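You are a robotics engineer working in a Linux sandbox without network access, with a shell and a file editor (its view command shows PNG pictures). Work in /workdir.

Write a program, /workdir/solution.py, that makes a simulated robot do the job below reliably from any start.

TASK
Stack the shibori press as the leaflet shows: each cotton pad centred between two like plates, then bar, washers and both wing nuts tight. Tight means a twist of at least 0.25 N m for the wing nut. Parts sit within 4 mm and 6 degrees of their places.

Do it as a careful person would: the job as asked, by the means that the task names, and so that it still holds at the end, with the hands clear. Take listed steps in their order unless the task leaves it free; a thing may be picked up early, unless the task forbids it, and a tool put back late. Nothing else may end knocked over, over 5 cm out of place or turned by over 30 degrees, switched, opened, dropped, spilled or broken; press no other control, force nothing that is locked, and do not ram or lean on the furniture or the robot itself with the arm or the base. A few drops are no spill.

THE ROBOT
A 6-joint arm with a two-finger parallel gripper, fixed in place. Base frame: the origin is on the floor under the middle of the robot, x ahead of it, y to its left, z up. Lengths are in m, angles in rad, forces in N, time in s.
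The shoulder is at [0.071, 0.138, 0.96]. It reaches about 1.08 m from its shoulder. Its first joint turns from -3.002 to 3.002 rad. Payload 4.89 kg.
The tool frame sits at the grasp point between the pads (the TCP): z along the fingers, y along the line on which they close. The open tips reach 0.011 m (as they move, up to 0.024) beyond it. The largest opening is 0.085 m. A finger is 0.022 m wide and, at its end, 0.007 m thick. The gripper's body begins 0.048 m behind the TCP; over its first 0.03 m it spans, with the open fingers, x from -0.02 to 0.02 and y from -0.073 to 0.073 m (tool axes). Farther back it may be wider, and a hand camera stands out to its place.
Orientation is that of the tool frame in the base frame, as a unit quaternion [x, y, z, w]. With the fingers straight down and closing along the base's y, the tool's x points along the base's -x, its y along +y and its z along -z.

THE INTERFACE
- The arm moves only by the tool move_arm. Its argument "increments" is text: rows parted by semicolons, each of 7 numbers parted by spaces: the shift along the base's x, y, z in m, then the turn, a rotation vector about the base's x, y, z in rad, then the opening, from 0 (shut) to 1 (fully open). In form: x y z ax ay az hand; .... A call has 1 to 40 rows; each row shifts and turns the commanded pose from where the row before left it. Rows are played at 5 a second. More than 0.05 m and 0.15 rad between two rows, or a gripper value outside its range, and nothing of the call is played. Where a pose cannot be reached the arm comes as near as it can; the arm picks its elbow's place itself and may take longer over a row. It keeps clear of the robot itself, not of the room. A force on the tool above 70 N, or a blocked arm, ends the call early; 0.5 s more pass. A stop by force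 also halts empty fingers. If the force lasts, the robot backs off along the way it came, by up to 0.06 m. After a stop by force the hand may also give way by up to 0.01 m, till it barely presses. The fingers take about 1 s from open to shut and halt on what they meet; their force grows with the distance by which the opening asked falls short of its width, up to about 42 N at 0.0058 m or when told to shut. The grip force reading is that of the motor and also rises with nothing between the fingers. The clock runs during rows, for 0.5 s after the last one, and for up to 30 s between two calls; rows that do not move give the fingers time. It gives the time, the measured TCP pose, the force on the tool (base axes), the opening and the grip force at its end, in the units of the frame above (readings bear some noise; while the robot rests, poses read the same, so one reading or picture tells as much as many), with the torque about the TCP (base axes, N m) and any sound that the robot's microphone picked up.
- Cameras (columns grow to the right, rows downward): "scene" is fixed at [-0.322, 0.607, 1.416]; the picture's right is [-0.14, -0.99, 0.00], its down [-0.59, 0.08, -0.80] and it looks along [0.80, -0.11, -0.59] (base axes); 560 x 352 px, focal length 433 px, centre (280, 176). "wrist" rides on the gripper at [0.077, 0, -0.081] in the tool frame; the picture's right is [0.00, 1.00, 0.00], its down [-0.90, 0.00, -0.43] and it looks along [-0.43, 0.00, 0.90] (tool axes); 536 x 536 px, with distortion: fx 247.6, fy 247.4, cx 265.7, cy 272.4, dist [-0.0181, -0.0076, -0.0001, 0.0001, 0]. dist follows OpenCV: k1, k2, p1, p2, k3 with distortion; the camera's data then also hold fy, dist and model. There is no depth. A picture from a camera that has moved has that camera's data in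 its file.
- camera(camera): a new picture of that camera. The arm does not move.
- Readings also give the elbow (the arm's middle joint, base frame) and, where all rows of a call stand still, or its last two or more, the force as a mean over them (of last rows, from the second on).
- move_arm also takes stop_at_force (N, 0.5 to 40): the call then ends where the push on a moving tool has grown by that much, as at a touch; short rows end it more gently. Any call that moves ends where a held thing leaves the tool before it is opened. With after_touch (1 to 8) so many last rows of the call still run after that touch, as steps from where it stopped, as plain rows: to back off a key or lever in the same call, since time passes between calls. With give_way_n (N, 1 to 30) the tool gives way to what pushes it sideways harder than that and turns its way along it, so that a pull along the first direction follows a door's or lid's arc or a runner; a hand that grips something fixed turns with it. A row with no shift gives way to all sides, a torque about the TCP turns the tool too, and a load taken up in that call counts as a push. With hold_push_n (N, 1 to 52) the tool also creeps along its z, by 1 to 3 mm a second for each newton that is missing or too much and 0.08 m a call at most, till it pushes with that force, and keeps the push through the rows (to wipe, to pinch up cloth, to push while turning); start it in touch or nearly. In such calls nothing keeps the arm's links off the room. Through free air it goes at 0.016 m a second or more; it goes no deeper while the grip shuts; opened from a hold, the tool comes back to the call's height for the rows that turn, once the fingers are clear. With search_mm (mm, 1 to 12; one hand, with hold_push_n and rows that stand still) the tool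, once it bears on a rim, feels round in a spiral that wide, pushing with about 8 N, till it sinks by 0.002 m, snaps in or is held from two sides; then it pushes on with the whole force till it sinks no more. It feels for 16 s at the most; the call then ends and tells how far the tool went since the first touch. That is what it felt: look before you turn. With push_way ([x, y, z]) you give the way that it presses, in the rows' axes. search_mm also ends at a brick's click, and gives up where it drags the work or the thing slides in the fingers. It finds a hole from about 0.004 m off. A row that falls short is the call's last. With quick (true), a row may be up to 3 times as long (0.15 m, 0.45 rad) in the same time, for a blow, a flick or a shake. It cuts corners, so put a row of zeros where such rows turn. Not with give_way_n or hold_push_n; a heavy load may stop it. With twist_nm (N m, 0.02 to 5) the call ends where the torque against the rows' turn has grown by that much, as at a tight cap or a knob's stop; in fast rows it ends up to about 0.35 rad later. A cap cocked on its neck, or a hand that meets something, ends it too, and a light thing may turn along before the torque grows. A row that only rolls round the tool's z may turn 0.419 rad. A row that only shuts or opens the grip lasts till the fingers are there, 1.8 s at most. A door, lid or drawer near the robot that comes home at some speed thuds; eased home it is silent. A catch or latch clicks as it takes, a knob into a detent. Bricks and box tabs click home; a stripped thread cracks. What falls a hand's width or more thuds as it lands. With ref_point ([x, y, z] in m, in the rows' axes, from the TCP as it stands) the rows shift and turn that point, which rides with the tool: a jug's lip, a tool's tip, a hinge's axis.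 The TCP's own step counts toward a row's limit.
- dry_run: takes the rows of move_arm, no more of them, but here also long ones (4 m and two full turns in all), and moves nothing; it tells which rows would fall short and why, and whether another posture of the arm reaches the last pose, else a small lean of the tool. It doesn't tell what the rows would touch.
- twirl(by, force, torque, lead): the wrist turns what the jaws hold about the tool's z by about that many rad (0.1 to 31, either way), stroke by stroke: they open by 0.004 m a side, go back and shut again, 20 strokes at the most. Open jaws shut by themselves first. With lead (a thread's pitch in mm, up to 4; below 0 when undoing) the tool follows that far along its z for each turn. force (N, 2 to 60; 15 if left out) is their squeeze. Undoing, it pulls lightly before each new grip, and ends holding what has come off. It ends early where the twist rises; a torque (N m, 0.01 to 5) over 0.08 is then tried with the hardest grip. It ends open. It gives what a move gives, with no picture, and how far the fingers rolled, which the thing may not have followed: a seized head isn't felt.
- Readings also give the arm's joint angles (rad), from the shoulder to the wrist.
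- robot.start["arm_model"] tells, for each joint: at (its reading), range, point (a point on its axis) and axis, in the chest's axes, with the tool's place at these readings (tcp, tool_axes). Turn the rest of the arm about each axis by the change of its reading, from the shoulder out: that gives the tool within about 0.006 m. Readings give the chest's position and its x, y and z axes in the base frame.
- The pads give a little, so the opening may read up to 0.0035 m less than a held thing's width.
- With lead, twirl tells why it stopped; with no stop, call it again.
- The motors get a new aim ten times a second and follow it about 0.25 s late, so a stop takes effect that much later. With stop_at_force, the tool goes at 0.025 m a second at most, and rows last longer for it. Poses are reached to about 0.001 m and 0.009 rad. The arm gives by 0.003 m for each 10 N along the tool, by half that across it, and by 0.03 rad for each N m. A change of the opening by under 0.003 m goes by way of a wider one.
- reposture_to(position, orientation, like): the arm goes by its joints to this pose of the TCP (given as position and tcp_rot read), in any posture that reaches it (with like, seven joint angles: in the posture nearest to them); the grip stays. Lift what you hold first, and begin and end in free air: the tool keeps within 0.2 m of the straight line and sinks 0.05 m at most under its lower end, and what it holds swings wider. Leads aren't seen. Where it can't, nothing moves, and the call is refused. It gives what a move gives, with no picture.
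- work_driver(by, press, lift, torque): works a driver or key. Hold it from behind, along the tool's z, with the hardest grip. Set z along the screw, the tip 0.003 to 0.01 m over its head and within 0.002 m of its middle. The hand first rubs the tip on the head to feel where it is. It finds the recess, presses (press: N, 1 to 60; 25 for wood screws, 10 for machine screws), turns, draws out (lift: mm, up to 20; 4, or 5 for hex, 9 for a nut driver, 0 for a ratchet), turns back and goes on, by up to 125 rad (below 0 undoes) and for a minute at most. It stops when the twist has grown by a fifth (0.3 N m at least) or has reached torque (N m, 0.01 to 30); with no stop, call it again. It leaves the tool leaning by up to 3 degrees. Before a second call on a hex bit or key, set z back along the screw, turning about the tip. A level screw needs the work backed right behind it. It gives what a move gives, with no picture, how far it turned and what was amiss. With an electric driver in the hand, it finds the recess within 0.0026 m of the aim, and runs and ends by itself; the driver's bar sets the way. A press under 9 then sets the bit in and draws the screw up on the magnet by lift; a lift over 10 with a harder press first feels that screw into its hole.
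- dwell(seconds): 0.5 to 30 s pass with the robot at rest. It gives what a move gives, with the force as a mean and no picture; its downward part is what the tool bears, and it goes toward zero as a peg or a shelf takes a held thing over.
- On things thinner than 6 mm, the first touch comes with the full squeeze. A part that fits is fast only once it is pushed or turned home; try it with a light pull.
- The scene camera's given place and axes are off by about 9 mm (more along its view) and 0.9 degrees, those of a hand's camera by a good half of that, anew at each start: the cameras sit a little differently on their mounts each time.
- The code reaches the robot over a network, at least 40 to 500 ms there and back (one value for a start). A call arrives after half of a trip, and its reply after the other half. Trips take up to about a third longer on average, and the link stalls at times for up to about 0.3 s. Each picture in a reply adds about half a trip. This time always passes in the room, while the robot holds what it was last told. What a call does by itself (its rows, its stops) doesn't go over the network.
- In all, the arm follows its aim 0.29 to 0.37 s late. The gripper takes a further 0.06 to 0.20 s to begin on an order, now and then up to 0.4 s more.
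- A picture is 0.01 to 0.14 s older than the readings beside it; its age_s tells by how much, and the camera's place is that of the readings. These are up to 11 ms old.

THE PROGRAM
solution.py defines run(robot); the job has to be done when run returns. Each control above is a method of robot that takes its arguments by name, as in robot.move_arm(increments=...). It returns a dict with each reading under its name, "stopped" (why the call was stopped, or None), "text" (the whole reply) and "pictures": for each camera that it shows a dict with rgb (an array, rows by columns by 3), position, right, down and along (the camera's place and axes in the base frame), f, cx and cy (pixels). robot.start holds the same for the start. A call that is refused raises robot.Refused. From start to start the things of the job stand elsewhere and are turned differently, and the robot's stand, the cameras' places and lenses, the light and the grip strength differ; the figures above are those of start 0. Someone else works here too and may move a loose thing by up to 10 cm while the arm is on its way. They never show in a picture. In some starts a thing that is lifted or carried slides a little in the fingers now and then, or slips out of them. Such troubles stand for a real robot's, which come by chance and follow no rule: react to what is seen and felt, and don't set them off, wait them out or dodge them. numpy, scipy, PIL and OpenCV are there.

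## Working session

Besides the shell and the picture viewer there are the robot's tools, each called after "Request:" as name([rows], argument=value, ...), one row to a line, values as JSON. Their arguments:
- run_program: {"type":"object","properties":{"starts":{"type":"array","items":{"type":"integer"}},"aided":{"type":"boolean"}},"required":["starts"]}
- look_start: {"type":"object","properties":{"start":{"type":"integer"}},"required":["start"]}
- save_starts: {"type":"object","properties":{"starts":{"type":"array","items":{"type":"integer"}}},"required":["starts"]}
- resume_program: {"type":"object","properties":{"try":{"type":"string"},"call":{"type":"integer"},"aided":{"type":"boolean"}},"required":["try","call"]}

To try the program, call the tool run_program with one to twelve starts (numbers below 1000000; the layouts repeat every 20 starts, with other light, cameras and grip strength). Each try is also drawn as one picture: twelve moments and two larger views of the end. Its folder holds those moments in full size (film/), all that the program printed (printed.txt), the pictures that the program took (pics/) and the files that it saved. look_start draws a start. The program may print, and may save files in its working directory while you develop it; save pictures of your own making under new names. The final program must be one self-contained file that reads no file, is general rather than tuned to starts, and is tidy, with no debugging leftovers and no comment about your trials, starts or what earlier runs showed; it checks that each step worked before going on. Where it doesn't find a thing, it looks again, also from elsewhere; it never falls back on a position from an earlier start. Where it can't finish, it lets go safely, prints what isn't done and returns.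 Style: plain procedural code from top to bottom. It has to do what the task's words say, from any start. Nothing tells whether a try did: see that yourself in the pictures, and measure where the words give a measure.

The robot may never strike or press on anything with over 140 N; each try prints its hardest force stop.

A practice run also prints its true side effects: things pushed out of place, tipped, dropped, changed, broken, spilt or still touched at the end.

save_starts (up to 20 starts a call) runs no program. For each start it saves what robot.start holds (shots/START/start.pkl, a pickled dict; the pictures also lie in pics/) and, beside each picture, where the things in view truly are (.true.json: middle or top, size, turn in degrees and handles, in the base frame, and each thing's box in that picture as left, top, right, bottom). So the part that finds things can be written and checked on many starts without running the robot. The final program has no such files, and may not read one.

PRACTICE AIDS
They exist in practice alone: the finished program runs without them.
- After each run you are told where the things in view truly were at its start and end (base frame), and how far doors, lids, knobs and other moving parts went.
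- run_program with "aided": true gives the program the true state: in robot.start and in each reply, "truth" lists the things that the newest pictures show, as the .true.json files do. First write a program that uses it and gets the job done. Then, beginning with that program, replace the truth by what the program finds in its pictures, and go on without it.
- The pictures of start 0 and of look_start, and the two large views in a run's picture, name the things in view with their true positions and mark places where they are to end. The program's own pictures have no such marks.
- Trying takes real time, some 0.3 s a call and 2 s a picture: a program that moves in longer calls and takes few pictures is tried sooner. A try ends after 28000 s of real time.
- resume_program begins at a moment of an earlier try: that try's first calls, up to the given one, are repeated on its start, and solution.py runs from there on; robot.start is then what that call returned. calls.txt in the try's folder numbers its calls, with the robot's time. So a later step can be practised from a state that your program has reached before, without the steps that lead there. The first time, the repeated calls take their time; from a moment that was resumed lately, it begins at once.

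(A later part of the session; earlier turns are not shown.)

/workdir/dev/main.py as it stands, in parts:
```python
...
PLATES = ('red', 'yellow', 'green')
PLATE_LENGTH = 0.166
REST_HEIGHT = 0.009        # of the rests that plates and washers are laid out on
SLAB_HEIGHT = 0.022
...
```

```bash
        rgb = sample(view, uv)
        field, energy = edge_field(np.log(np.maximum(rgb, 0) + 30))
        ray = camera_of(view)[0] - grid
        weight = cv2.erode(seen.astype(np.float32), np.ones((3, 3))) * (0.3 * ray[..., 2] / (ray * ray).sum(2)) ** 3
        total += weight[..., None] * np.dstack([field / (energy + 0.02 ** 2), likeness(kind, view, rgb)])
        weights += weight[..., None]
    n = len(stencil(kind, 0, cell)) // 2
    merged = np.pad(total / weights, ((n, n), (n, n), (0, 0))).astype(np.float32)
    yaws = np.linspace(0, np.pi, {'washer': 1, 'nut': 18}.get(kind, 48), endpoint=False)
    scores = np.array([cv2.matchTemplate(merged, stencil(kind, yaw, cell).astype(np.float32), cv2.TM_CCORR)
                       for yaw in yaws])
    best, found = scores.max(0), []
    for _ in range(count):
        at = np.unravel_index(best.argmax(), best.shape)
        yaw = room.yaw + yaws[scores[:, at[0], at[1]].argmax()]
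        found.append(thing(kind, grid[at] - m.top * UP, turn(yaw * UP)))
        best[np.linalg.norm(grid - grid[at], axis=2) < (0.015 if m.small else 0.035)] = -1
    return found


def detect(kind, views, count, levels, slack=LOOSE):
    """Up to count loose parts of that kind on the bench, the best seen first."""
    others = [room.press] + room.stack if room.press and kind != 'base' else room.stack
    guesses = [guess for level in levels
               for guess in search(kind, views, room.centre + level * UP, (0.55, 0.3), count + 1)]
    for guess in guesses:
        fit([guess], views, slack, others, reaches=(6, 4, 3, 2, 2))
    found = []
    for guess in sorted(guesses, key=lambda item: -item.support):
        known = [item for item in found + room.stack if item.kind == kind]
        if all(np.linalg.norm(guess.p - item.p) > 0.012 for item in known) and confirmed(guess, views, others):
            found.append(guess)
    return found[:count]


# ---------------------------------------------------------------- finding things

def view_from(target, height, yaw, lean=0.0, ahead=0.04):
    """A picture of the target with the camera that high over the bench."""
    R = hand(yaw, lean)
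    eye = np.array([target[0], target[1], room.level + height]) - (ahead + height * np.tan(lean)) * heading(yaw)
    travel(eye - R @ arm.eye, R)
    return look()


def frame_bench(points):
    """Lays the bench's middle and long direction through the plates; its left is room.yaw + pi."""
    along = np.linalg.svd(points[:, :2] - points[:, :2].mean(0))[2][0]
    room.yaw = bearing(points.mean(0)) - np.pi / 2
    room.yaw += wrap(np.arctan2(along[1], along[0]) - room.yaw, np.pi)
    axes = turn(room.yaw * UP)
    room.level = np.median(points[:, 2]) - REST_HEIGHT
    room.centre = axes @ ((points @ axes).min(0) + (points @ axes).max(0)) / 2
    room.centre[2] = room.level


def plates_from_afar(view):
    """Rough places of the plates in the scene picture; their length tells how far away they are."""
    blobs = []
    for kind in PLATES:
        count, labels = cv2.connectedComponents((likeness(kind, view, view.image) > 0.5).astype(np.uint8))
        areas = np.bincount(labels.ravel())
        for label in sorted(range(1, count), key=lambda k: -areas[k])[:2]:
            uv = np.argwhere(labels == label)[:, ::-1]
            rays = np.c_[(uv - view.middle) / view.f, np.ones(len(uv))] @ view.axes.T
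            rays /= -rays[:, 2:]
            width, length = sorted(cv2.minAreaRect(rays[:, :2].astype(np.float32))[1])
            if len(uv) > 120 and 1.8 * width < length < 4 * width:
                blobs.append((rays.mean(0), PLATE_LENGTH / length))
    drop = np.median([own for _, own in blobs]) if blobs else 0
    return np.array([view.eye + drop * ray for ray, own in blobs if abs(own - drop) < 0.2 * drop])


def find_bench():
    """Finds the plates in the scene picture, swinging the arm aside if it hides them."""
    for swing in (0.0, 0.4, -0.8, 1.2):
        if swing:
            aside = turn(swing * UP)
            move((arm.pivot + aside @ (arm.p - arm.pivot), aside @ arm.R))
        points = plates_from_afar(look('scene'))
        if len(points) >= 3 and np.ptp(points, axis=0).max() > 0.25:
            frame_bench(points - KINDS['red'].top * UP)
            return
    raise RuntimeError('the plates are not in sight')


def calibrate():
    """Looks at the plates from many sides to learn how the camera sits on the hand; returns the views."""
    out = room.yaw + np.pi / 2
    for swing in (0.0, 0.5, -0.5):
        views = [view_from(room.centre, 0.42, out + swing)]
        room.grey = views[0].grey
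        plates = [item for kind in PLATES for item in detect(kind, views, 2, [REST_HEIGHT], LEVEL)]
        if len(plates) >= 5:
            break
    else:
        raise RuntimeError('the plates are not in sight')
    frame_bench(np.array([item.p for item in plates]))
    out = room.yaw + np.pi / 2
    for along, swing, lean in ((-0.25, 0, 0), (-0.23, 0.6, 0), (-0.23, 1.4, 0), (-0.22, -1.4, 0.35), (0, 0, -0.3),
                               (0.25, 0, 0), (0.23, -1.4, 0), (0.22, 1.4, 0.35)):
        views.append(view_from(room.centre + along * heading(room.yaw), 0.3 - 0.05 * lean, out + swing, lean))
        fit(plates, views, LEVEL, calibrate=True, reaches=(12, 9, 6, 4, 2))
    frame_bench(np.array([item.p for item in plates]))
    plates = [item for kind in PLATES for item in detect(kind, views, 2, [REST_HEIGHT], LEVEL)]
    if len(plates) < 4:
        raise RuntimeError('the hand camera could not be calibrated')
    fit(plates, views, LEVEL, calibrate=True, reaches=(3, 2, 2))
    return views


def sweep(round_number):
    """New pictures of the whole bench, from other places in each round."""
    out = room.yaw + np.pi / 2
    swing = (0.0, 0.9, -0.9)[round_number % 3]
    views = []
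    for across, height, yaw, order in ((-0.05, 0.3, out + swing, 1), (0.08, 0.34, out - 0.5 - swing, -1)):
        for along in (-0.32, 0.0, 0.32)[::order]:
            target = room.centre + along * heading(room.yaw) + across * heading(out)
            views.append(view_from(target, height, yaw))
    return views


def find_press(views):
    """Finds the base in the views, or in new ones, and measures its rods from three sides."""
    for round_number in range(4):
        for press in detect('base', views, 1, [0.0], LEVEL):
            side = bearing(press.p) + wrap(yaw_of(press.R) + np.pi / 2 - bearing(press.p), np.pi)
            close = [view_from(press.p, 0.285, side + swing, ahead=0.07) for swing in (-1.0, 0.0, 1.0)]
            fit([press], close, LEVEL, reaches=(5, 3, 2))
            rods = thing('rods', press.p, press.R)
            fit([rods], close, LEVEL, room.stack, reaches=(3, 2, 2))
            if confirmed(press, close) and confirmed(rods, close):
                yaw = yaw_of(room.press.R) if room.press else room.yaw
                press.p, press.R = rods.p, turn((yaw + wrap(yaw_of(rods.R) - yaw, np.pi)) * UP)
                for item in room.stack:
                    shift = press.R @ room.press.R.T
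                    item.p, item.R = press.p + shift @ (item.p - room.press.p), shift @ item.R
                room.press = press
                room.level = room.centre[2] = press.p[2]
                return
        views = sweep(round_number)
    raise RuntimeError('the press base was not found')


def press_unmoved(view, others):
    """Whether the view shows the base where it was measured."""
    press = thing('base', room.press.p, room.press.R)
    fit([press], [view], FLAT, others, reaches=(5, 3, 2, 2))
    swing = wrap(yaw_of(press.R) - yaw_of(room.press.R))
    return press.support > 0.25 and apart(press.p, room.press.p) < 0.002 and abs(swing) < 0.025


def take_stock(views):
    """Finds all parts that are still to be stacked. Those that lie somewhere new come first."""
    to_do = [kind for kind, _ in ORDER[len(room.stack):]]
    found = []
    for kind in dict.fromkeys(to_do):
        levels = [0.0, REST_HEIGHT] if room.loose or kind in PLATES + ('washer',) else [0.0]
        found += detect(kind, views, to_do.count(kind), levels)
    known = room.loose
    room.loose = sorted(found, key=lambda item: (any(apart(item.p, old.p) < 0.004 for old in known),
                                                 apart(item.p, room.press.p)))


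# ---------------------------------------------------------------- picking up

def grip_pose(item, shift):
    """The grip on the item that is in reach, keeps clearest of other things and turns the wrist least."""
    m = KINDS[item.kind]
    tips = max(m.tips, room.level + 0.0007 - item.p[2])
    level = turn(yaw_of(item.R) * UP) if tilt_of(item.R) < (0.15 if m.small else 0.03) else item.R
    obstacles = np.vstack([other.p + KINDS[other.kind].points @ other.R.T
                           for other in [room.press] + room.stack + room.loose if other is not item])
    obstacles = obstacles[obstacles[:, 2] > item.p[2] + tips - 0.001]
    options = []
    for yaw in [yaw + half for yaw in m.yaws for half in (0, np.pi)]:
        R = level @ hand(yaw)
        p = item.p + (tips + tip_reach(m.width)) * level[:, 2] + shift * R[:, 0]
        wrist = abs(wrist_turn(p, R))
        if wrist > 2.6:
            continue
        for spare in (0.014, 0.008):
            room_left = min(outside(planes, obstacles).min() for planes in hand_solids(m.width + spare, p, R))
            cost = wrist + 1000 * max(0.004 - room_left, 0) - 300 * spare + 100 * (not reachable(p, R))
            options.append((cost, p, R, m.width + spare))
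    return min(options, key=lambda option: option[0])[1:]


def pick(item, shift):
    """Checks the item from just above, grips it and lifts it; False if it is not there or not held."""
    m = KINDS[item.kind]
    others = [room.press] + room.stack
    for attempt in range(3):
        p, R, arm.gap = grip_pose(item, shift)
        above = p - max(0.03, m.height + 0.015) * R[:, 2]
        if attempt == 0:
            travel(above, R)
        else:
            move((above, R), step=0.005, rest=2, stop_at_force=8)
        view = look()
        fit([item], [view], LOOSE, others)
        if not confirmed(item, [view], others):
            return False
        p, R, _ = grip_pose(item, shift)
        if apart(p - 0.03 * R[:, 2], arm.p) < 0.006 and np.linalg.norm(rotvec(R @ arm.R.T)) < 0.15:
            break
    else:
        return False
    ready = p - (m.height - m.tips + 0.004) * R[:, 2]
    move((ready, R), step=0.005, stop_at_force=8)
    settle(ready, R, tolerance=0.0008)
    move((p, R), step=0.003, stop_at_force=6)
    if np.linalg.norm(arm.p - p) > 0.003:
        return False
    settle(p, R, tolerance=0.001)
    fingers(0)
    if not gripping(item.kind):
        return False
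    # The fingers bring the part to their middle and square it up.
    inside = arm.R.T @ (item.p - arm.p) * [1, 0, 1]
    twist = yaw_of(DOWN @ arm.R.T @ item.R)
    if item.kind == 'washer':
        twist = 0.0
    else:
        twist += min((wrap(-yaw - twist, np.pi) for yaw in m.yaws), key=abs)
    arm.held = thing(item.kind, inside, DOWN @ turn(twist * UP))
    move((arm.p + 0.02 * UP, arm.R), step=0.005, rest=0)
    return gripping(item.kind)


# ---------------------------------------------------------------- stacking

def place_of(index):
    """Where that part of the order belongs."""
    kind, along = ORDER[index]
    height = SLAB_HEIGHT + sum(KINDS[below].height for below, x in ORDER[:index] if x in (0, along))
    return thing(kind, room.press.p + room.press.R @ [along, 0, height], room.press.R)


def tool_for(goal, height):
    """The tool's pose that holds the part over its goal, with its underside at that height."""
    R = goal.R @ arm.held.R.T
    if goal.kind == 'nut':
        R = turn((np.pi / 2 - wrist_turn(goal.p, R)) * UP) @ R
    elif abs(wrist_turn(goal.p, R)) > np.pi / 2:
        R = turn(np.pi * UP) @ R
    return np.array([goal.p[0], goal.p[1], height]) - R @ arm.held.p, R


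def underside():
    return (arm.p + arm.R @ arm.held.p)[2]


def measure_held(view):
    """Fits the held part to the view, as it may have slid in the fingers."""
    item = view.held
    fit([item], [view], GRIPPED, reaches=(12, 9, 6, 4, 3, 2, 2))
    if not confirmed(item, [view]):
        return False
    R = item.R
    if KINDS[item.kind].small and tilt_of(R) < 0.08:
        R = arm.R @ arm.held.R
    arm.held = thing(item.kind, arm.R.T @ (item.p - arm.p), arm.R.T @ R)
    return True


def enter_rods(goal, feel):
    """Brings the held part's holes down over the tips of the rods; False if it sits on them."""
    tips = room.level + ROD_HEIGHT
    p, R = tool_for(goal, tips + 0.003)
    move((p, R), step=0.004, stop_at_force=5)
    settle(p, R, 0.0 if KINDS[goal.kind].small else ROD)
    lower(p[2] - 0.009, 0.001, 4)
    if underside() > tips - 0.003 and feel and gripping(goal.kind):
        play([], rest=5, hold_push_n=6, search_mm=3)
    return underside() < tips - 0.003


def place(index):
    """Carries the held part to the press and sets it down in its place; False if that failed."""
    kind = ORDER[index][0]
    tips = room.level + ROD_HEIGHT
    for attempt in range(4):
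        goal = place_of(index)
        travel(*tool_for(goal, tips + 0.02))
        if not gripping(kind):
            return False
        view = look()
        if not measure_held(view):
            continue
        if not press_unmoved(view, room.stack):
            find_press([view])
            continue
        if kind == 'pad':
            p, R = tool_for(goal, goal.p[2] + 0.004)
            move((np.r_[p[:2], arm.p[2]], R))
            move((p, R), step=0.005, stop_at_force=6)
            settle(p, R, 0.03, 0.0007)
        elif not enter_rods(goal, feel=attempt > 0 or KINDS[kind].small):
            continue
        seat = tips - THREAD_START if kind == 'nut' else goal.p[2]
        for _ in range(3):
            if gripping(kind) and underside() > seat + 0.001:
                lower(arm.p[2] - (underside() - seat) - 0.003, 0.003, 5)
        if not gripping(kind) or underside() < seat + 0.004:
            return gripping(kind)
    return False


def inspect(index):
    """Looks for that part on the press and returns it as it lies, or None."""
    goal = place_of(index)
    yaw = yaw_of(room.press.R)
    R = hand(bearing(goal.p) + wrap(yaw - bearing(goal.p), np.pi))
    arm.gap = FULL_GAP
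    travel(np.r_[goal.p[:2], room.level + CARRY_HEIGHT] + 0.02 * R[:, 0] * -1, R)
    view = look()
    others = [room.press] + room.stack[:index]
    item = thing(goal.kind, goal.p, goal.R)
    for guess in [item] + search(goal.kind, [view], goal.p, (0.03, 0.03) if KINDS[goal.kind].small else (0.14, 0.14), 1):
        fit([guess], [view], LOOSE, others, reaches=(6, 4, 3, 2, 2))
        if confirmed(guess, [view], others) and guess.p[2] > goal.p[2] - 0.005:
            return guess
    return None


def in_place(item, index):
    goal = place_of(index)
    swing = 0 if KINDS[item.kind].small else wrap(yaw_of(item.R) - yaw_of(goal.R), np.pi)
    return apart(item.p, goal.p) < 0.002 and abs(item.p[2] - goal.p[2]) < 0.0035 and abs(swing) < 0.045


# ---------------------------------------------------------------- the wing nuts

def twist():
    """The twist that the nut returns, as a mean of a few readings."""
    readings = []
    for _ in range(3):
        play([], rest=2)
        readings.append(arm.reading['moment'][2])
    return np.mean(readings)


def roll(angle, sink=0.0, **options):
    """Turns the hand about the upright, taking out the wobble of its wrist."""
    count = int(np.ceil(abs(angle) / 0.3))
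    wobble = [(turn(angle * k / count * UP) @ arm.R @ arm.wobble) * [1, 1, 0] for k in range(count + 1)]
    return play([[*(a - b - sink / count * UP), 0, 0, angle / count] for a, b in zip(wobble, wobble[1:])], **options)


def regrip(axis, angle):
    """Lets go of the wings, turns back by the angle and takes hold of them again."""
    yaw, height = yaw_of(arm.R @ DOWN), arm.p[2]
    fingers(KINDS['nut'].width + 0.012)
    before, R = arm.p, arm.R
    roll(angle, rest=1)
    arm.wobble = arm.wobble - R.T @ ((arm.p - before) * [1, 1, 0]) / 2
    settle(np.r_[axis[:2], height], hand(yaw + angle), tolerance=0.0006)
    fingers(0)
    return gripping('nut')


def run_down(index):
    """Screws the gripped nut down by half turns until it is snug."""
    axis = place_of(index).p
    for _ in range(24):
        if wrist_turn(arm.p, arm.R) < -0.3 and not regrip(axis, np.pi):
            return False
        roll(-np.pi, PITCH / 2, twist_nm=SNUG)
        if arm.reading['stopped'] and twist() > SNUG / 2:
            return True
    return False


def tighten(index):
    """Turns the gripped nut on in small steps until its twist is well over what is asked."""
    for _ in range(25):
        felt = twist()
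        if felt > TIGHT:
            return True
        if wrist_turn(arm.p, arm.R) < -2.4 and not regrip(place_of(index).p, np.pi):
            return False
        roll(-np.clip(TIGHT + 0.03 - felt, 0.05, 0.25))
    return False


def grip_nut(nut, index):
    """Takes hold of a nut that sits on its rod."""
    m, axis = KINDS['nut'], place_of(index).p
    R = hand(bearing(axis) + 0.3 + wrap(yaw_of(nut.R) + np.pi / 2 - bearing(axis) - 0.3, np.pi))
    p = np.r_[axis[:2], nut.p[2] + m.tips + tip_reach(m.width)]
    arm.gap = m.width + 0.014
    if not travel(p + 0.018 * UP, R):
        return False
    settle(p + 0.018 * UP, R, tolerance=0.0008)
    move((p, R), step=0.003, stop_at_force=6)
    settle(p, R, tolerance=0.0006)
    fingers(0)
    return gripping('nut')


def tighten_both():
    """Tightens the nuts in turn, then tries each once more."""
    last = len(ORDER) - 1
    for index in (last - 1, last, last - 1):
        for _ in range(3):
            nut = inspect(index)
            done = nut and grip_nut(nut, index) and tighten(index)
            let_go()
            if done:
                break
        else:
            raise RuntimeError('a wing nut could not be tightened')


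# ---------------------------------------------------------------- the job

def put_back(source):
    """Sets a held part that would not go on down where it was taken from."""
    p, R = source
    travel(p + 0.01 * UP, R)
    lower(p[2] - 0.003, 0.002, 5)


def stack_part(index):
    """Gets one part into its place, finding it anew whenever it has moved or slipped."""
    kind = ORDER[index][0]
    # Low on the rods, a pad is held off its middle so that the camera stays clear of them.
    shift = 0.02 if index == 1 else 0.0
    rounds = 0
    for _ in range(10):
        item = next((item for item in room.loose if item.kind == kind), None)
        if item and pick(item, shift):
            source = arm.p - 0.02 * UP, arm.R
            room.loose.remove(item)
            if place(index):
                if kind == 'nut':
                    arm.held = None
                    run_down(index)
            elif gripping(kind):
                put_back(source)
            let_go()
            item = inspect(index)
            if item and in_place(item, index):
                room.stack.append(item)
                return
            if item:
                room.loose.insert(0, item)
                continue
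        let_go()
        arm.gap = FULL_GAP
        take_stock(sweep(rounds))
        rounds += 1
    raise RuntimeError('the %s could not be put in its place' % KINDS[kind].name)


def run(robot):
    vars(arm).update(robot=robot, gap=FULL_GAP, held=None, wobble=np.zeros(3))
    vars(room).update(mount=np.zeros(6), grey=None, press=None, level=None, stack=[], loose=[])
    note(robot.start)
    measure_arm(robot.start)
    arm.eye = arm.R.T @ (np.array(robot.start['pictures']['wrist']['position']) - arm.p)
    try:
        find_bench()
        views = calibrate()
        find_press(views)
        take_stock(views)
        for index in range(len(ORDER)):
            stack_part(index)
        tighten_both()
        print('The press is stacked and both wing nuts are tight.')
    except (RuntimeError, robot.Refused) as trouble:
        left = [KINDS[kind].name for kind, _ in ORDER[len(room.stack):]]
        print('Not done: %s. Still to do: %s.' % (trouble, ', '.join(left + ['tightening the wing nuts'])))
    if room.level is not None:
        let_go()
        move((arm.p + 0.08 * UP, arm.R))
E
cat > tail.py <<'E'


# ---- development logging
import pickle as _pk, time as _tm
np.set_printoptions(suppress=True, linewidth=220, precision=1)
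_views = []
def _t(it):
    if it is None: return 'None'
    return '%s(%.1f %.1f %.1f y%.1f t%.1f s%.2f)' % (it.kind, *(it.p * 1e3), np.degrees(yaw_of(it.R)), np.degrees(tilt_of(it.R)), it.support)
def _log(*a):
    print('%6.1f' % arm.reading['clock'], *a, flush=True)
def _hook(name, after):
    f = globals()[name]
    def g(*a, **k):
        r = f(*a, **k); after(r, *a, **k); return r
    globals()[name] = g
def _state():
    r = arm.reading
    return 'p%s F%s M%s gap%.1f %s' % (arm.p * 1e3, np.array(r['contact_force']), r['moment'], r['finger_gap'] * 1e3, (r['stopped'] or '')[:60])
def _held():
    h = arm.held
    return 'none' if not h else '%s rot%s' % (h.p * 1e3, np.degrees(rotvec(DOWN @ h.R)))
def _look(r, *a, **k):
    _views.append(r); _log('   pic', len(_views) - 1)
_hook('look', _look)
_hook('find_bench', lambda r: _log('bench', room.centre * 1e3, np.degrees(room.yaw)))
_hook('calibrate', lambda r: _log('mount', room.mount * 1e3, 'bench', room.centre * 1e3))
_hook('find_press', lambda r, v: _log('PRESS', _t(room.press)))
_hook('take_stock', lambda r, v: _log('STOCK', *map(_t, room.loose)))
_hook('confirmed', lambda r, it, v, o=(): _log('   conf', _t(it), r) if len(v) == 1 and room.press else None)
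_hook('pick', lambda r, it, s: _log('pick' if r else 'PICK FAILED', _t(it), _state(), _held()))
_hook('measure_held', lambda r, v: _log('  held' if r else '  HELD NOT SEEN', _held()))
_hook('press_unmoved', lambda r, v, o: None if r else _log('  PRESS MOVED'))
_hook('settle', lambda r, p, R, *a, **k: _log('   settle', (p - arm.p) * 1e3, np.degrees(rotvec(R @ arm.R.T)), _state()))
_hook('lower', lambda r, *a: _log('   lower', r, _state()))
_hook('enter_rods', lambda r, *a, **k: _log('  entered' if r else '  NOT ENTERED', _state()))
_hook('place', lambda r, i: _log('place' if r else 'PLACE FAILED', i, _state(), 'z-goal %.1f' % ((underside() - place_of(i).p[2]) * 1e3)))
_hook('inspect', lambda r, i: _log('inspect', i, _t(r), None if r is None else (room.press.R.T @ (r.p - place_of(i).p) * 1e3, in_place(r, i))))
_hook('twist', lambda r: _log('   twist %.3f wrist %.2f' % (r, wrist_turn(arm.p, arm.R))))
_hook('roll', lambda r, a, *b, **k: _log('   roll %.2f' % a, _state()) if a < -1 else None)
for _n in ('run_down', 'tighten', 'grip_nut', 'put_back'):
    _hook(_n, lambda r, *a, _n=_n: _log(_n, r, _state()))
_hook('play', lambda r, *a, **k: _log('   STOP', arm.reading['stopped'][:100]) if not r and not k else None)
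_run = run
def run(robot):
    try:
        _run(robot)
    finally:
        for v in _views: v.image = v.image.astype(np.float16)
        _pk.dump(dict(views=_views, room=vars(room), arm={k: v for k, v in vars(arm).items() if k != 'robot'}), open('log.pkl', 'wb'))
        print('end', arm.reading['clock'])
E
cat > build.sh <<'E'
cd /workdir; cat dev/main.py dev/tail.py > solution.py; python3 -c "import solution"
E
sh build.sh; cat > t7.py <<'E'
import pickle, numpy as np
from main import *
np.set_printoptions(suppress=True,linewidth=220,precision=3)
import json
for s in range(20):
    st=pickle.load(open(f'/workdir/shots/{s}/start.pkl','rb'))
    note(st); measure_arm(st)
    P=plates_from_afar(view_of(st['pictures']['scene'],False)); frame_bench(P-0.008*UP)
    T=np.array([t['centre'] for t in json.load(open(f'/workdir/shots/{s}/pics/000_scene.true.json'))['things'] if 'plate' in t['name']])
    print(s,len(P),room.centre-T.mean(0)+[0,0,0.013],np.degrees(room.yaw).round(1),arm.p,round(wrist_turn(arm.p,arm.R),2),st['joint angles'][-1])
E
python3 t7.py; df -h /workdir | tail -1
```

```text
0 6 [-0.049  0.004  0.044] -52.2 [0.552 0.097 1.04 ] 0.08 -0.077
1 6 [-0.015  0.021 -0.004] -44.7 [0.583 0.096 1.087] 0.07 -0.073
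2 5 [-0.039  0.024  0.017] -45.2 [0.495 0.09  1.097] 0.1 -0.101
3 5 [0.012 0.026 0.023] -36.8 [0.124 0.517 1.06 ] -1.19 1.187
4 6 [-0.002 -0.013  0.019] -45.3 [0.238 0.419 1.017] -0.87 0.867
5 6 [0.005 0.011 0.019] -45.8 [0.13  0.522 1.008] -1.18 1.18
6 6 [ 0.    -0.003  0.015] -45.4 [0.198 0.406 1.074] -0.92 0.923
7 6 [-0.012  0.002  0.042] -44.6 [0.473 0.337 1.045] -0.43 0.429
8 6 [ 0.002 -0.003  0.016] -44.4 [0.339 0.53  1.045] -0.86 0.86
9 6 [-0.024 -0.012  0.009] -44.9 [0.432 0.42  1.074] -0.6 0.604
10 6 [-0.005  0.012 -0.005] -44.8 [0.618 0.01  1.075] 0.22 -0.223
11 6 [-0.044 -0.005  0.026] -45.4 [0.545 0.08  1.012] 0.11 -0.112
12 6 [ 0.006 -0.037  0.026] -44.4 [0.236 0.465 1.057] -0.94 0.934
13 6 [-0.038 -0.003  0.021] -44.9 [0.635 0.055 1.033] 0.14 -0.14
14 6 [ 0.014 -0.017  0.036] -45.8 [0.334 0.427 1.053] -0.73 0.731
15 6 [ 0.02  -0.004  0.016] -45.8 [0.221 0.376 1.096] -0.83 0.833
16 5 [-0.023  0.013  0.011] -45.9 [0.5   0.235 1.057] -0.22 0.218
17 6 [ 0.012 -0.023  0.005] -44.1 [0.206 0.414 1.064] -0.92 0.922
18 6 [ 0.009 -0.028  0.015] -44.5 [0.133 0.505 1.068] -1.16 1.161
19 5 [-0.023 -0.005  0.023] -44.0 [0.379 0.36  1.035] -0.56 0.564
/dev/vda        252G  1.9G   80G   3% /
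```

```bash
cd /workdir/dev; python3 - <<'E'
s=open('main.py').read()
s=s.replace("PLATE_LENGTH = 0.166\n","PLATE_LENGTH = 0.17        # as it looks from afar, with its thickness\n")
open('main.py','w').write(s)
E
sh build.sh
```

```text
(no output)
```

Request:
run_program(starts=[0,1,3,14])

```text
start 0: the program ran to its end; ended at 805 s after 282 calls; force stops 0; side effects: none; picture: runs/012_start0/film.png
truly, at the start (base frame, m): press base middle [0.599, 0.61, 0.824], turned 142.0 degrees; red diamond plate middle [0.359, 0.691, 0.762], turned -45.0 degrees; pleated cotton pad middle [0.696, 0.197, 0.756], turned -135.0 degrees; red diamond plate middle [0.596, 0.306, 0.762], turned -45.0 degrees; yellow round plate middle [0.433, 0.765, 0.762], turned -45.0 degrees; pleated cotton pad middle [0.78, 0.28, 0.756], turned -135.0 degrees; yellow round plate middle [0.744, 0.454, 0.762], turned -45.0 degrees; green square plate middle [0.285, 0.617, 0.762], turned -45.0 degrees; pleated cotton pad middle [0.864, 0.382, 0.756], turned -136.0 degrees; green square plate middle [0.67, 0.38, 0.762], turned -45.0 degrees; clamp bar middle [0.447, 0.468, 0.756], turned -45.0 degrees; steel washer middle [0.179, 0.716, 0.759], turned 135.0 degrees; steel washer middle [0.228, 0.765, 0.759], turned 135.0 degrees; wing nut middle [0.295, 0.818, 0.759], turned -129.0 degrees; wing nut middle [0.331, 0.868, 0.759], turned 135.0 degrees
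truly, at the end (base frame, m): press base middle [0.599, 0.61, 0.824], turned 142.0 degrees; red diamond plate middle [0.599, 0.611, 0.775], turned -37.0 degrees; pleated cotton pad middle [0.696, 0.197, 0.756], turned -135.0 degrees; red diamond plate middle [0.596, 0.306, 0.762], turned -45.0 degrees; yellow round plate middle [0.433, 0.765, 0.762], turned -45.0 degrees; pleated cotton pad middle [0.78, 0.28, 0.756], turned -135.0 degrees; yellow round plate middle [0.744, 0.454, 0.762], turned -45.0 degrees; green square plate middle [0.285, 0.617, 0.762], turned -45.0 degrees; pleated cotton pad middle [0.868, 0.38, 0.756], turned -135.0 degrees; green square plate middle [0.67, 0.38, 0.762], turned -45.0 degrees; clamp bar middle [0.447, 0.468, 0.756], turned -45.0 degrees; steel washer middle [0.179, 0.716, 0.759], turned 135.0 degrees; steel washer middle [0.228, 0.765, 0.759], turned 135.0 degrees; wing nut middle [0.295, 0.818, 0.759], turned -129.0 degrees; wing nut middle [0.331, 0.868, 0.759], turned 135.0 degrees; tie-dyed t-shirt middle [0.269, 1.042, 0.772], its own corners (two of the hem, then the upper outer ends) [[0.21, 1.095, 0.741], [0.267, 1.05, 0.741], [0.234, 0.938, 0.741], [0.285, 1.136, 0.741]], the middle of its top edge [0.312, 0.967, 0.745], 21% lying open
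4 pick pad(866.9 379.7 748.7 y45.0 t0.4 s0.78) p[852.4 365.1 790.8] F[-0.4 -0.4 -1. ] M[-0.03, 0.01, 0.01] gap56.1  [-20.5   0.   22.4] rot[ 0.  0. -0.]
 700.5    pic 69
 700.5    conf pad(600.1 608.2 919.4 y-38.1 t0.4 s0.70) False
 700.5   HELD NOT SEEN [-20.5   0.   22.4] rot[ 0.  0. -0.]
 704.2    pic 70
 704.2    conf pad(599.6 609.1 919.1 y-37.5 t0.9 s0.68) False
 704.2   HELD NOT SEEN [-20.5   0.   22.4] rot[ 0.  0. -0.]
 707.9    pic 71
 707.9    conf pad(600.3 609.3 918.7 y-37.6 t0.4 s0.68) False
 707.9   HELD NOT SEEN [-20.5   0.   22.4] rot[ 0.  0. -0.]
 711.7    pic 72
 711.7    conf pad(599.8 609.5 918.5 y-37.6 t0.8 s0.67) False
 711.7   HELD NOT SEEN [-20.5   0.   22.4] rot[ 0.  0. -0.]
 711.7 PLACE FAILED 1 p[582.8 622.2 940.9] F[ 0.8  0.4 -1.1] M[0.01, 0.02, -0.02] gap56.1  z-goal 139.7
 726.6    lower True p[853.3 365.4 771. ] F[0.1 0.6 0.6] M[-0.01, -0.03, 0.01] gap56.1 stopped in row 8: the force on the tool changed by as much a
 726.6 put_back None p[853.3 365.4 771. ] F[0.1 0.6 0.6] M[-0.01, -0.03, 0.01] gap56.1 stopped in row 8: the force on the tool changed by as much a
 736.3    pic 73
 736.3    conf pad(605.0 605.9 766.0 y-36.4 t0.2 s0.08) False
 736.3    conf pad(545.6 651.5 775.2 y52.3 t0.1 s0.66) True
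 736.3 inspect 1 pad(545.6 651.5 775.2 y52.3 t0.1 s0.66) (array([-67.8,   0.3,  -3.6]), np.False_)
 747.4    pic 74
 747.4    conf pad(541.2 644.8 783.2 y52.5 t7.6 s0.41) False
 747.4 PICK FAILED pad(541.2 644.8 783.2 y52.5 t7.6 s0.41) p[533.4 635.7 826.7] F[-0.2  0.8 -0.1] M[0.01, -0.01, -0.01] gap70.5  none
 754.6    pic 75
 757.9    pic 76
 761.1    pic 77
 766.4    pic 78
 769.8    pic 79
 773.1    pic 80
 773.1 STOCK pad(867.6 379.3 749.7 y44.9 t0.8 s0.79) bar(447.2 468.0 748.6 y-45.0 t0.9 s0.81) yellow(744.4 454.0 757.9 y-45.1 t0.8 s0.87) yellow(433.3 765.1 757.9 y-45.0 t0.3 s0.87) green(670.1 379.7 757.8 y-45.0 t0.5 s0.82) red(595.7 305.5 757.1 y-45.0 t0.3 s0.88) green(284.9 616.6 757.5 y-45.0 t0.2 s0.84) nut(295.1 817.4 750.1 y50.8 t0.7 s0.58) nut(331.4 867.4 749.6 y-46.7 t2.9 s0.63) pad(779.4 279.7 749.1 y45.0 t0.2 s0.82) washer(228.5 765.1 758.3 y-39.7 t1.4 s0.95) pad(696.4 196.4 748.9 y45.2 t1.4 s0.85) washer(178.9 715.7 758.2 y-47.0 t1.1 s0.89)
Not done: the cotton pad could not be put in its place. Still to do: cotton pad, red diamond plate, yellow round plate, cotton pad, yellow round plate, green square plate, cotton pad, green square plate, bar, washer, washer, wing nut, wing nut, tightening the wing nuts.
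end 804.5

start 1: the program ran to its end; ended at 759 s after 232 calls; force stops 0; side effects: none; picture: runs/012_start1/film.png
truly, at the start (base frame, m): press base middle [0.526, 0.32, 0.824], turned -102.0 degrees; red diamond plate middle [0.324, 0.444, 0.762], turned -45.0 degrees; pleated cotton pad middle [0.661, -0.051, 0.756], turned -135.0 degrees; red diamond plate middle [0.56, 0.058, 0.762], turned -45.0 degrees; yellow round plate middle [0.398, 0.518, 0.762], turned -45.0 degrees; pleated cotton pad middle [0.744, 0.033, 0.756], turned -135.0 degrees; yellow round plate middle [0.709, 0.207, 0.762], turned -45.0 degrees; green square plate middle [0.249, 0.369, 0.762], turned -45.0 degrees; pleated cotton pad middle [0.828, 0.116, 0.756], turned -135.0 degrees; green square plate middle [0.635, 0.133, 0.762], turned -45.0 degrees; clamp bar middle [0.412, 0.221, 0.756], turned -45.0 degrees; steel washer middle [0.143, 0.468, 0.759], turned 135.0 degrees; steel washer middle [0.193, 0.518, 0.759], turned 135.0 degrees; wing nut middle [0.246, 0.571, 0.759], turned 135.0 degrees; wing nut middle [0.295, 0.62, 0.759], turned 135.0 degrees; press board middle [0.484, 0.293, 0.751], turned -45.0 degrees
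truly, at the end (base frame, m): press base middle [0.526, 0.32, 0.824], turned -102.0 degrees; red diamond plate middle [0.526, 0.319, 0.775], turned -102.0 degrees; pleated cotton pad middle [0.661, -0.051, 0.756], turned -135.0 degrees; red diamond plate middle [0.526, 0.318, 0.797], turned -102.0 degrees; yellow round plate middle [0.398, 0.518, 0.762], turned -45.0 degrees; pleated cotton pad middle [0.527, 0.319, 0.786], turned -102.0 degrees; yellow round plate middle [0.709, 0.207, 0.762], turned -45.0 degrees; green square plate middle [0.249, 0.369, 0.762], turned -45.0 degrees; green square plate middle [0.635, 0.133, 0.762], turned -45.0 degrees; clamp bar middle [0.412, 0.221, 0.756], turned -45.0 degrees; steel washer middle [0.143, 0.468, 0.759], turned 135.0 degrees; steel washer middle [0.193, 0.518, 0.759], turned 135.0 degrees; wing nut middle [0.246, 0.571, 0.759], turned 135.0 degrees; wing nut middle [0.295, 0.62, 0.759], turned 135.0 degrees; tie-dyed t-shirt middle [0.234, 0.795, 0.772], its own corners (two of the hem, then the upper outer ends) [[0.174, 0.848, 0.741], [0.231, 0.802, 0.741], [0.199, 0.691, 0.741], [0.249, 0.888, 0.741]], the middle of its top edge [0.277, 0.719, 0.745], 21% lying open
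ic 61
 576.7 STOCK bar(411.2 221.2 748.8 y-45.0 t0.1 s0.85) yellow(708.3 207.3 757.5 y-45.0 t0.8 s0.86) green(634.0 132.9 757.6 y-45.0 t0.5 s0.82) yellow(397.1 518.3 758.0 y-44.9 t0.5 s0.88) green(248.5 369.9 758.2 y-45.2 t0.7 s0.82) pad(826.8 116.2 749.2 y44.8 t0.8 s0.80) nut(244.9 571.2 749.7 y-44.7 t1.1 s0.70) nut(295.0 620.6 749.7 y-45.9 t1.8 s0.67) washer(192.2 518.3 758.0 y-42.4 t1.4 s0.90) pad(660.0 -50.3 749.1 y45.1 t0.7 s0.78) washer(142.7 468.7 758.0 y-39.4 t2.5 s0.88)
 609.2    pic 62
 612.4    pic 63
 615.7    pic 64
 618.2    pic 65
 621.4    pic 66
 624.7    pic 67
 624.7 STOCK bar(411.5 221.3 748.9 y-44.9 t0.4 s0.84) yellow(708.2 206.9 757.6 y-45.1 t0.1 s0.85) green(633.9 132.8 757.5 y-44.9 t0.7 s0.83) yellow(397.2 518.2 757.8 y-45.0 t0.7 s0.86) green(248.7 369.9 757.4 y-45.1 t0.2 s0.85) pad(826.7 116.2 749.3 y44.8 t1.2 s0.83) nut(245.2 571.2 748.9 y-44.3 t0.8 s0.66) nut(294.8 620.3 749.7 y-45.8 t2.1 s0.66) washer(191.9 518.2 758.5 y-50.1 t2.0 s0.88) pad(660.6 -50.4 747.9 y45.3 t2.6 s0.87) washer(143.5 468.6 763.4 y-46.3 t0.2 s0.93)
 658.5    pic 68
 662.0    pic 69
 665.2    pic 70
 670.4    pic 71
 673.9    pic 72
 677.4    pic 73
 677.4 STOCK bar(411.2 221.4 748.5 y-45.0 t0.3 s0.83) yellow(708.2 207.4 757.6 y-45.1 t0.7 s0.88) green(633.9 133.1 757.5 y-45.0 t0.2 s0.86) yellow(397.1 518.3 757.8 y-44.9 t0.7 s0.86) green(248.6 369.8 757.4 y-45.1 t0.3 s0.84) pad(826.8 116.5 749.0 y45.0 t0.7 s0.82) nut(245.1 571.6 749.1 y-45.5 t0.3 s0.65) nut(294.8 620.7 749.4 y-46.2 t1.5 s0.64) washer(192.1 518.2 757.8 y-42.9 t2.1 s0.93) pad(660.3 -50.4 748.3 y45.2 t1.3 s0.87) washer(142.6 468.9 758.2 y-46.5 t2.6 s0.86)
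 709.8    pic 74
 713.1    pic 75
 716.5    pic 76
 720.2    pic 77
 723.7    pic 78
 726.9    pic 79
 726.9 STOCK bar(411.5 221.5 748.9 y-44.9 t0.3 s0.82) yellow(708.5 207.6 757.1 y-44.9 t0.6 s0.87) green(634.1 133.2 757.0 y-45.0 t0.4 s0.80) yellow(397.1 518.4 757.9 y-44.9 t0.5 s0.89) green(248.7 370.0 758.0 y-45.0 t0.7 s0.84) pad(827.0 116.5 749.0 y44.8 t0.8 s0.84) nut(245.0 571.4 749.6 y-45.0 t0.9 s0.71) nut(294.9 620.6 749.7 y-46.0 t2.1 s0.68) washer(192.3 518.3 758.8 y-40.1 t1.4 s0.91) pad(660.6 -50.1 749.1 y45.5 t1.4 s0.84) washer(142.9 469.1 759.1 y-37.2 t1.4 s0.91)
Not done: the red diamond plate could not be put in its place. Still to do: red diamond plate, yellow round plate, cotton pad, yellow round plate, green square plate, cotton pad, green square plate, bar, washer, washer, wing nut, wing nut, tightening the wing nuts.
end 758.7

start 3: the program ran to its end; ended at 1587 s after 591 calls; force stops 0; side effects: none; picture: runs/012_start3/film.png
truly, at the start (base frame, m): press base middle [0.55, 0.571, 0.824], turned -45.0 degrees; red diamond plate middle [0.359, 0.691, 0.762], turned -45.0 degrees; pleated cotton pad middle [0.696, 0.197, 0.756], turned -135.0 degrees; red diamond plate middle [0.596, 0.306, 0.762], turned -45.0 degrees; yellow round plate middle [0.433, 0.765, 0.762], turned -45.0 degrees; pleated cotton pad middle [0.78, 0.28, 0.756], turned -135.0 degrees; yellow round plate middle [0.744, 0.454, 0.762], turned -45.0 degrees; green square plate middle [0.285, 0.617, 0.762], turned -45.0 degrees; pleated cotton pad middle [0.863, 0.364, 0.756], turned -135.0 degrees; green square plate middle [0.67, 0.38, 0.762], turned -45.0 degrees; clamp bar middle [0.447, 0.468, 0.756], turned -45.0 degrees; steel washer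 middle [0.179, 0.716, 0.759], turned 135.0 degrees; steel washer middle [0.228, 0.765, 0.759], turned 135.0 degrees; wing nut middle [0.301, 0.812, 0.759], turned -42.0 degrees; wing nut middle [0.322, 0.851, 0.759], turned 72.0 degrees
truly, at the end (base frame, m): press base middle [0.55, 0.571, 0.824], turned -45.0 degrees; red diamond plate middle [0.55, 0.571, 0.775], turned -45.0 degrees; red diamond plate middle [0.551, 0.571, 0.797], turned -45.0 degrees; yellow round plate middle [0.551, 0.57, 0.805], turned 135.0 degrees; pleated cotton pad middle [0.551, 0.571, 0.786], turned 135.0 degrees; yellow round plate middle [0.744, 0.454, 0.762], turned -45.0 degrees; green square plate middle [0.285, 0.617, 0.762], turned -45.0 degrees; pleated cotton pad middle [0.857, 0.367, 0.756], turned -135.0 degrees; green square plate middle [0.67, 0.38, 0.762], turned -45.0 degrees; clamp bar middle [0.447, 0.468, 0.756], turned -45.0 degrees; steel washer middle [0.179, 0.716, 0.759], turned 135.0 degrees; steel washer middle [0.228, 0.765, 0.759], turned 135.0 degrees; wing nut middle [0.301, 0.812, 0.759], turned -42.0 degrees; wing nut middle [0.322, 0.851, 0.759], turned 72.0 degrees; tie-dyed t-shirt middle [0.269, 1.042, 0.772], its own corners (two of the hem, then the upper outer ends) [[0.21, 1.095, 0.741], [0.267, 1.05, 0.741], [0.234, 0.938, 0.741], [0.285, 1.136, 0.741]], the middle of its top edge [0.312, 0.967, 0.745], 21% lying open; press board middle [0.52, 0.541, 0.751], turned -45.0 degrees
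.1 t1.6 s0.58) washer(228.2 765.7 757.6 y-49.8 t1.4 s0.90) washer(178.7 716.2 757.7 y-52.1 t1.2 s0.82) pad(696.1 197.3 748.8 y45.1 t0.9 s0.77)
1481.9    pic 136
1481.9    conf pad(857.1 368.4 749.0 y44.9 t0.8 s0.75) True
1483.9    settle [-0.1 -0.5 -0.5] [-0.1  0.1  0.2] p[857.2 368.9 787.3] F[-0.5  0.6 -0.2] M[0.01, -0.03, 0.0] gap69.8 
1486.1    settle [0.3 0.9 0.3] [-0.1  0.1  0.2] p[856.8 367.5 770.5] F[ 0.3 -0.4 -0.7] M[-0.02, -0.02, 0.04] gap69.8 
1489.7 pick pad(857.1 368.4 749.0 y44.9 t0.8 s0.75) p[857.7 367.4 790.6] F[0.2 0.  0.1] M[-0.03, 0.0, 0.01] gap56.2  [-0.8  0.  21.7] rot[ 0.  0. -0.]
1496.1    pic 137
1496.1    conf pad(549.6 570.4 918.7 y-45.2 t0.6 s0.65) False
1496.1   HELD NOT SEEN [-0.8  0.  21.7] rot[ 0.  0. -0.]
1500.0    pic 138
1500.0    conf pad(550.4 570.9 917.8 y-45.2 t0.3 s0.66) False
1500.0   HELD NOT SEEN [-0.8  0.  21.7] rot[ 0.  0. -0.]
1503.8    pic 139
1503.8    conf pad(549.1 572.4 916.5 y-45.3 t0.4 s0.66) False
1503.8   HELD NOT SEEN [-0.8  0.  21.7] rot[ 0.  0. -0.]
1507.6    pic 140
1507.6    conf pad(549.6 570.6 916.0 y-44.8 t0.7 s0.66) False
1507.6   HELD NOT SEEN [-0.8  0.  21.7] rot[ 0.  0. -0.]
1507.6 PLACE FAILED 4 p[549.6 570.9 937.8] F[-0.6 -0.2 -0.1] M[0.01, 0.01, 0.01] gap56.2  z-goal 109.9
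1521.8    lower True p[857.1 366.5 776.7] F[ 0.1 -0.6  0.7] M[0.05, -0.01, 0.01] gap56.2 stopped in row 5: the force on the tool changed by as much a
1521.8 put_back None p[857.1 366.5 776.7] F[ 0.1 -0.6  0.7] M[0.05, -0.01, 0.01] gap56.2 stopped in row 5: the force on the tool changed by as much a
1532.0    pic 141
1532.0    conf pad(550.5 571.5 778.6 y-45.6 t1.1 s0.58) True
1532.0    conf pad(542.6 678.7 800.5 y-45.0 t0.3 s0.46) False
1532.0 inspect 4 None None
1538.7    pic 142
1542.4    pic 143
1545.7    pic 144
1548.3    pic 145
1551.6    pic 146
1555.0    pic 147
1555.0 STOCK pad(856.9 366.5 749.6 y44.6 t1.0 s0.76) bar(447.4 468.3 748.4 y-45.0 t0.9 s0.79) green(670.1 380.1 757.4 y-45.0 t0.2 s0.79) yellow(744.3 454.1 757.9 y-45.1 t0.5 s0.86) green(284.8 617.1 756.9 y-45.0 t0.2 s0.80) nut(300.9 812.5 748.4 y-43.2 t1.7 s0.61) nut(322.2 850.5 749.9 y72.3 t3.2 s0.60) washer(228.1 765.6 757.4 y-30.8 t1.4 s0.89) washer(179.7 715.6 763.7 y-45.7 t0.1 s0.89) pad(696.7 196.6 746.9 y45.4 t3.3 s0.87)
Not done: the cotton pad could not be put in its place. Still to do: cotton pad, yellow round plate, green square plate, cotton pad, green square plate, bar, washer, washer, wing nut, wing nut, tightening the wing nuts.
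end 1586.6

start 14: the program ran to its end; ended at 1773 s after 841 calls; force stops 0; side effects: none; picture: runs/012_start14/film.png
truly, at the start (base frame, m): press base middle [0.522, 0.362, 0.824], turned 47.0 degrees; red diamond plate middle [0.288, 0.479, 0.762], turned -45.0 degrees; pleated cotton pad middle [0.625, -0.015, 0.756], turned -135.0 degrees; red diamond plate middle [0.525, 0.094, 0.762], turned -45.0 degrees; yellow round plate middle [0.362, 0.553, 0.762], turned -45.0 degrees; pleated cotton pad middle [0.709, 0.068, 0.756], turned -135.0 degrees; yellow round plate middle [0.674, 0.242, 0.762], turned -45.0 degrees; green square plate middle [0.214, 0.405, 0.762], turned -45.0 degrees; pleated cotton pad middle [0.792, 0.152, 0.756], turned -135.0 degrees; green square plate middle [0.599, 0.168, 0.762], turned -45.0 degrees; clamp bar middle [0.366, 0.267, 0.756], turned -22.0 degrees; steel washer middle [0.108, 0.504, 0.759], turned 135.0 degrees; steel washer middle [0.157, 0.553, 0.759], turned 135.0 degrees; wing nut middle [0.21, 0.606, 0.759], turned 135.0 degrees; wing nut middle [0.276, 0.668, 0.759], turned -132.0 degrees; press board middle [0.449, 0.329, 0.751], turned -45.0 degrees
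truly, at the end (base frame, m): press base middle [0.521, 0.361, 0.824], turned 47.0 degrees; red diamond plate middle [0.521, 0.362, 0.775], turned -134.0 degrees; pleated cotton pad middle [0.521, 0.362, 0.848], turned -134.0 degrees; red diamond plate middle [0.522, 0.361, 0.797], turned 47.0 degrees; yellow round plate middle [0.522, 0.361, 0.828], turned -133.0 degrees; pleated cotton pad middle [0.52, 0.361, 0.817], turned -134.0 degrees; yellow round plate middle [0.522, 0.362, 0.805], turned 47.0 degrees; green square plate middle [0.521, 0.361, 0.86], turned -133.0 degrees; pleated cotton pad middle [0.521, 0.361, 0.786], turned -133.0 degrees; green square plate middle [0.521, 0.361, 0.836], turned 46.0 degrees; clamp bar middle [0.521, 0.362, 0.871], turned 47.0 degrees; steel washer middle [0.474, 0.31, 0.887], turned 120.0 degrees; steel washer middle [0.569, 0.412, 0.872], turned 113.0 degrees; wing nut middle [0.569, 0.413, 0.898], turned 176.0 degrees; wing nut middle [0.569, 0.412, 0.885], turned 67.0 degrees; shibori press leaflet middle [0.652, 0.532, 0.873], turned -45.0 degrees
(568.9 413.0 884.3 y93.9 t3.0 s0.59) True
1702.0 inspect 12 nut(568.9 413.0 884.3 y93.9 t3.0 s0.59) (array([ 0.2, -0.2,  6.9]), np.False_)
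1707.3    pic 90
1707.3    conf nut(570.3 412.4 884.3 y93.7 t2.6 s0.66) True
1710.0    settle [-0.5 -0.6  0.1] [ 0.1  0.  -0.1] p[570.8 413.  930.7] F[-0.3  0.1 -0.6] M[0.03, 0.01, 0.03] gap53.5 
1713.6    settle [ 0.5  0.5 -0.1] [0.1 0.  0.3] p[569.8 411.9 917.4] F[0.4 0.9 0.8] M[-0.02, -0.02, -0.01] gap53.5 
1717.6 pick nut(570.3 412.4 884.3 y93.7 t2.6 s0.66) p[570.4 411.9 937.5] F[-0.3  0.1  0.4] M[-0.01, -0.02, -0.01] gap38.3  [-0.4  0.  33.4] rot[ 0.  0. 90.]
1723.7    pic 91
1723.7    conf nut(567.2 413.6 919.9 y-151.3 t5.1 s0.64) True
1723.7   held [-1.1  1.7 32. ] rot[ 3.8 -4.1 91.1]
1727.7    settle [-0.1  0.4  0.2] [-0.3 -0.2 -0. ] p[568.7 411.2 933.3] F[-0.7  0.2 -0.7] M[-0.03, 0.0, 0.01] gap38.3 
1730.1    lower True p[567.6 410.4 929. ] F[-0.8 -0.1  1.2] M[0.01, -0.01, 0.0] gap38.3 stopped in row 8: the force on the tool changed by as much a
1734.3   entered p[568.4 412.2 918.6] F[-0.6  0.6  2.1] M[0.02, 0.01, 0.01] gap38.3 stopped in row 5: it sank and bears again, or is held from t
1735.7    lower True p[568.3 412.3 918.7] F[-0.1 -0.2  0.2] M[0.03, 0.0, 0.02] gap38.3 stopped in row 2: the force on the tool changed by as much a
1737.0    lower True p[568.4 412.3 918.7] F[-0.5 -0.5  0.2] M[0.01, -0.02, 0.01] gap38.3 stopped in row 2: the force on the tool changed by as much a
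1738.3    lower True p[568.4 412.3 918.7] F[-0.3  0.4  0. ] M[0.02, 0.0, 0.05] gap38.3 stopped in row 2: the force on the tool changed by as much a
1738.3 place 12 p[568.4 412.3 918.7] F[-0.3  0.4  0. ] M[0.02, 0.0, 0.05] gap38.3 stopped in row 2: the force on the tool changed by as much a z-goal 9.2
1741.0    roll -3.14 p[569.1 412.8 919.7] F[0.5 1.  0.7] M[0.11, -0.04, 0.02] gap26.6 stopped in row 10: the torque grew by the amount asked; the 
1744.9    twist 0.017 wrist -0.56
1754.9    settle [0.3 0.5 0.1] [-0.5 -0.1 -0. ] p[568.8 412.5 922.7] F[ 0.5  0.2 -0.4] M[0.02, 0.01, 0.01] gap50.9 
1757.3 run_down False p[568.8 412.3 922.9] F[-0.1 -1.7  0.3] M[-0.03, -0.02, 0.02] gap3.8 
1767.9    pic 92
1767.9    conf nut(567.6 412.3 879.1 y-129.4 t1.8 s0.26) False
1767.9    conf nut(569.0 412.9 886.3 y-3.8 t3.2 s0.58) True
1767.9 inspect 12 nut(569.0 412.9 886.3 y-3.8 t3.2 s0.58) (array([ 0.2, -0.1,  8.9]), np.False_)
Not done: the wing nut could not be put in its place. Still to do: wing nut, wing nut, tightening the wing nuts.
end 1772.7
```

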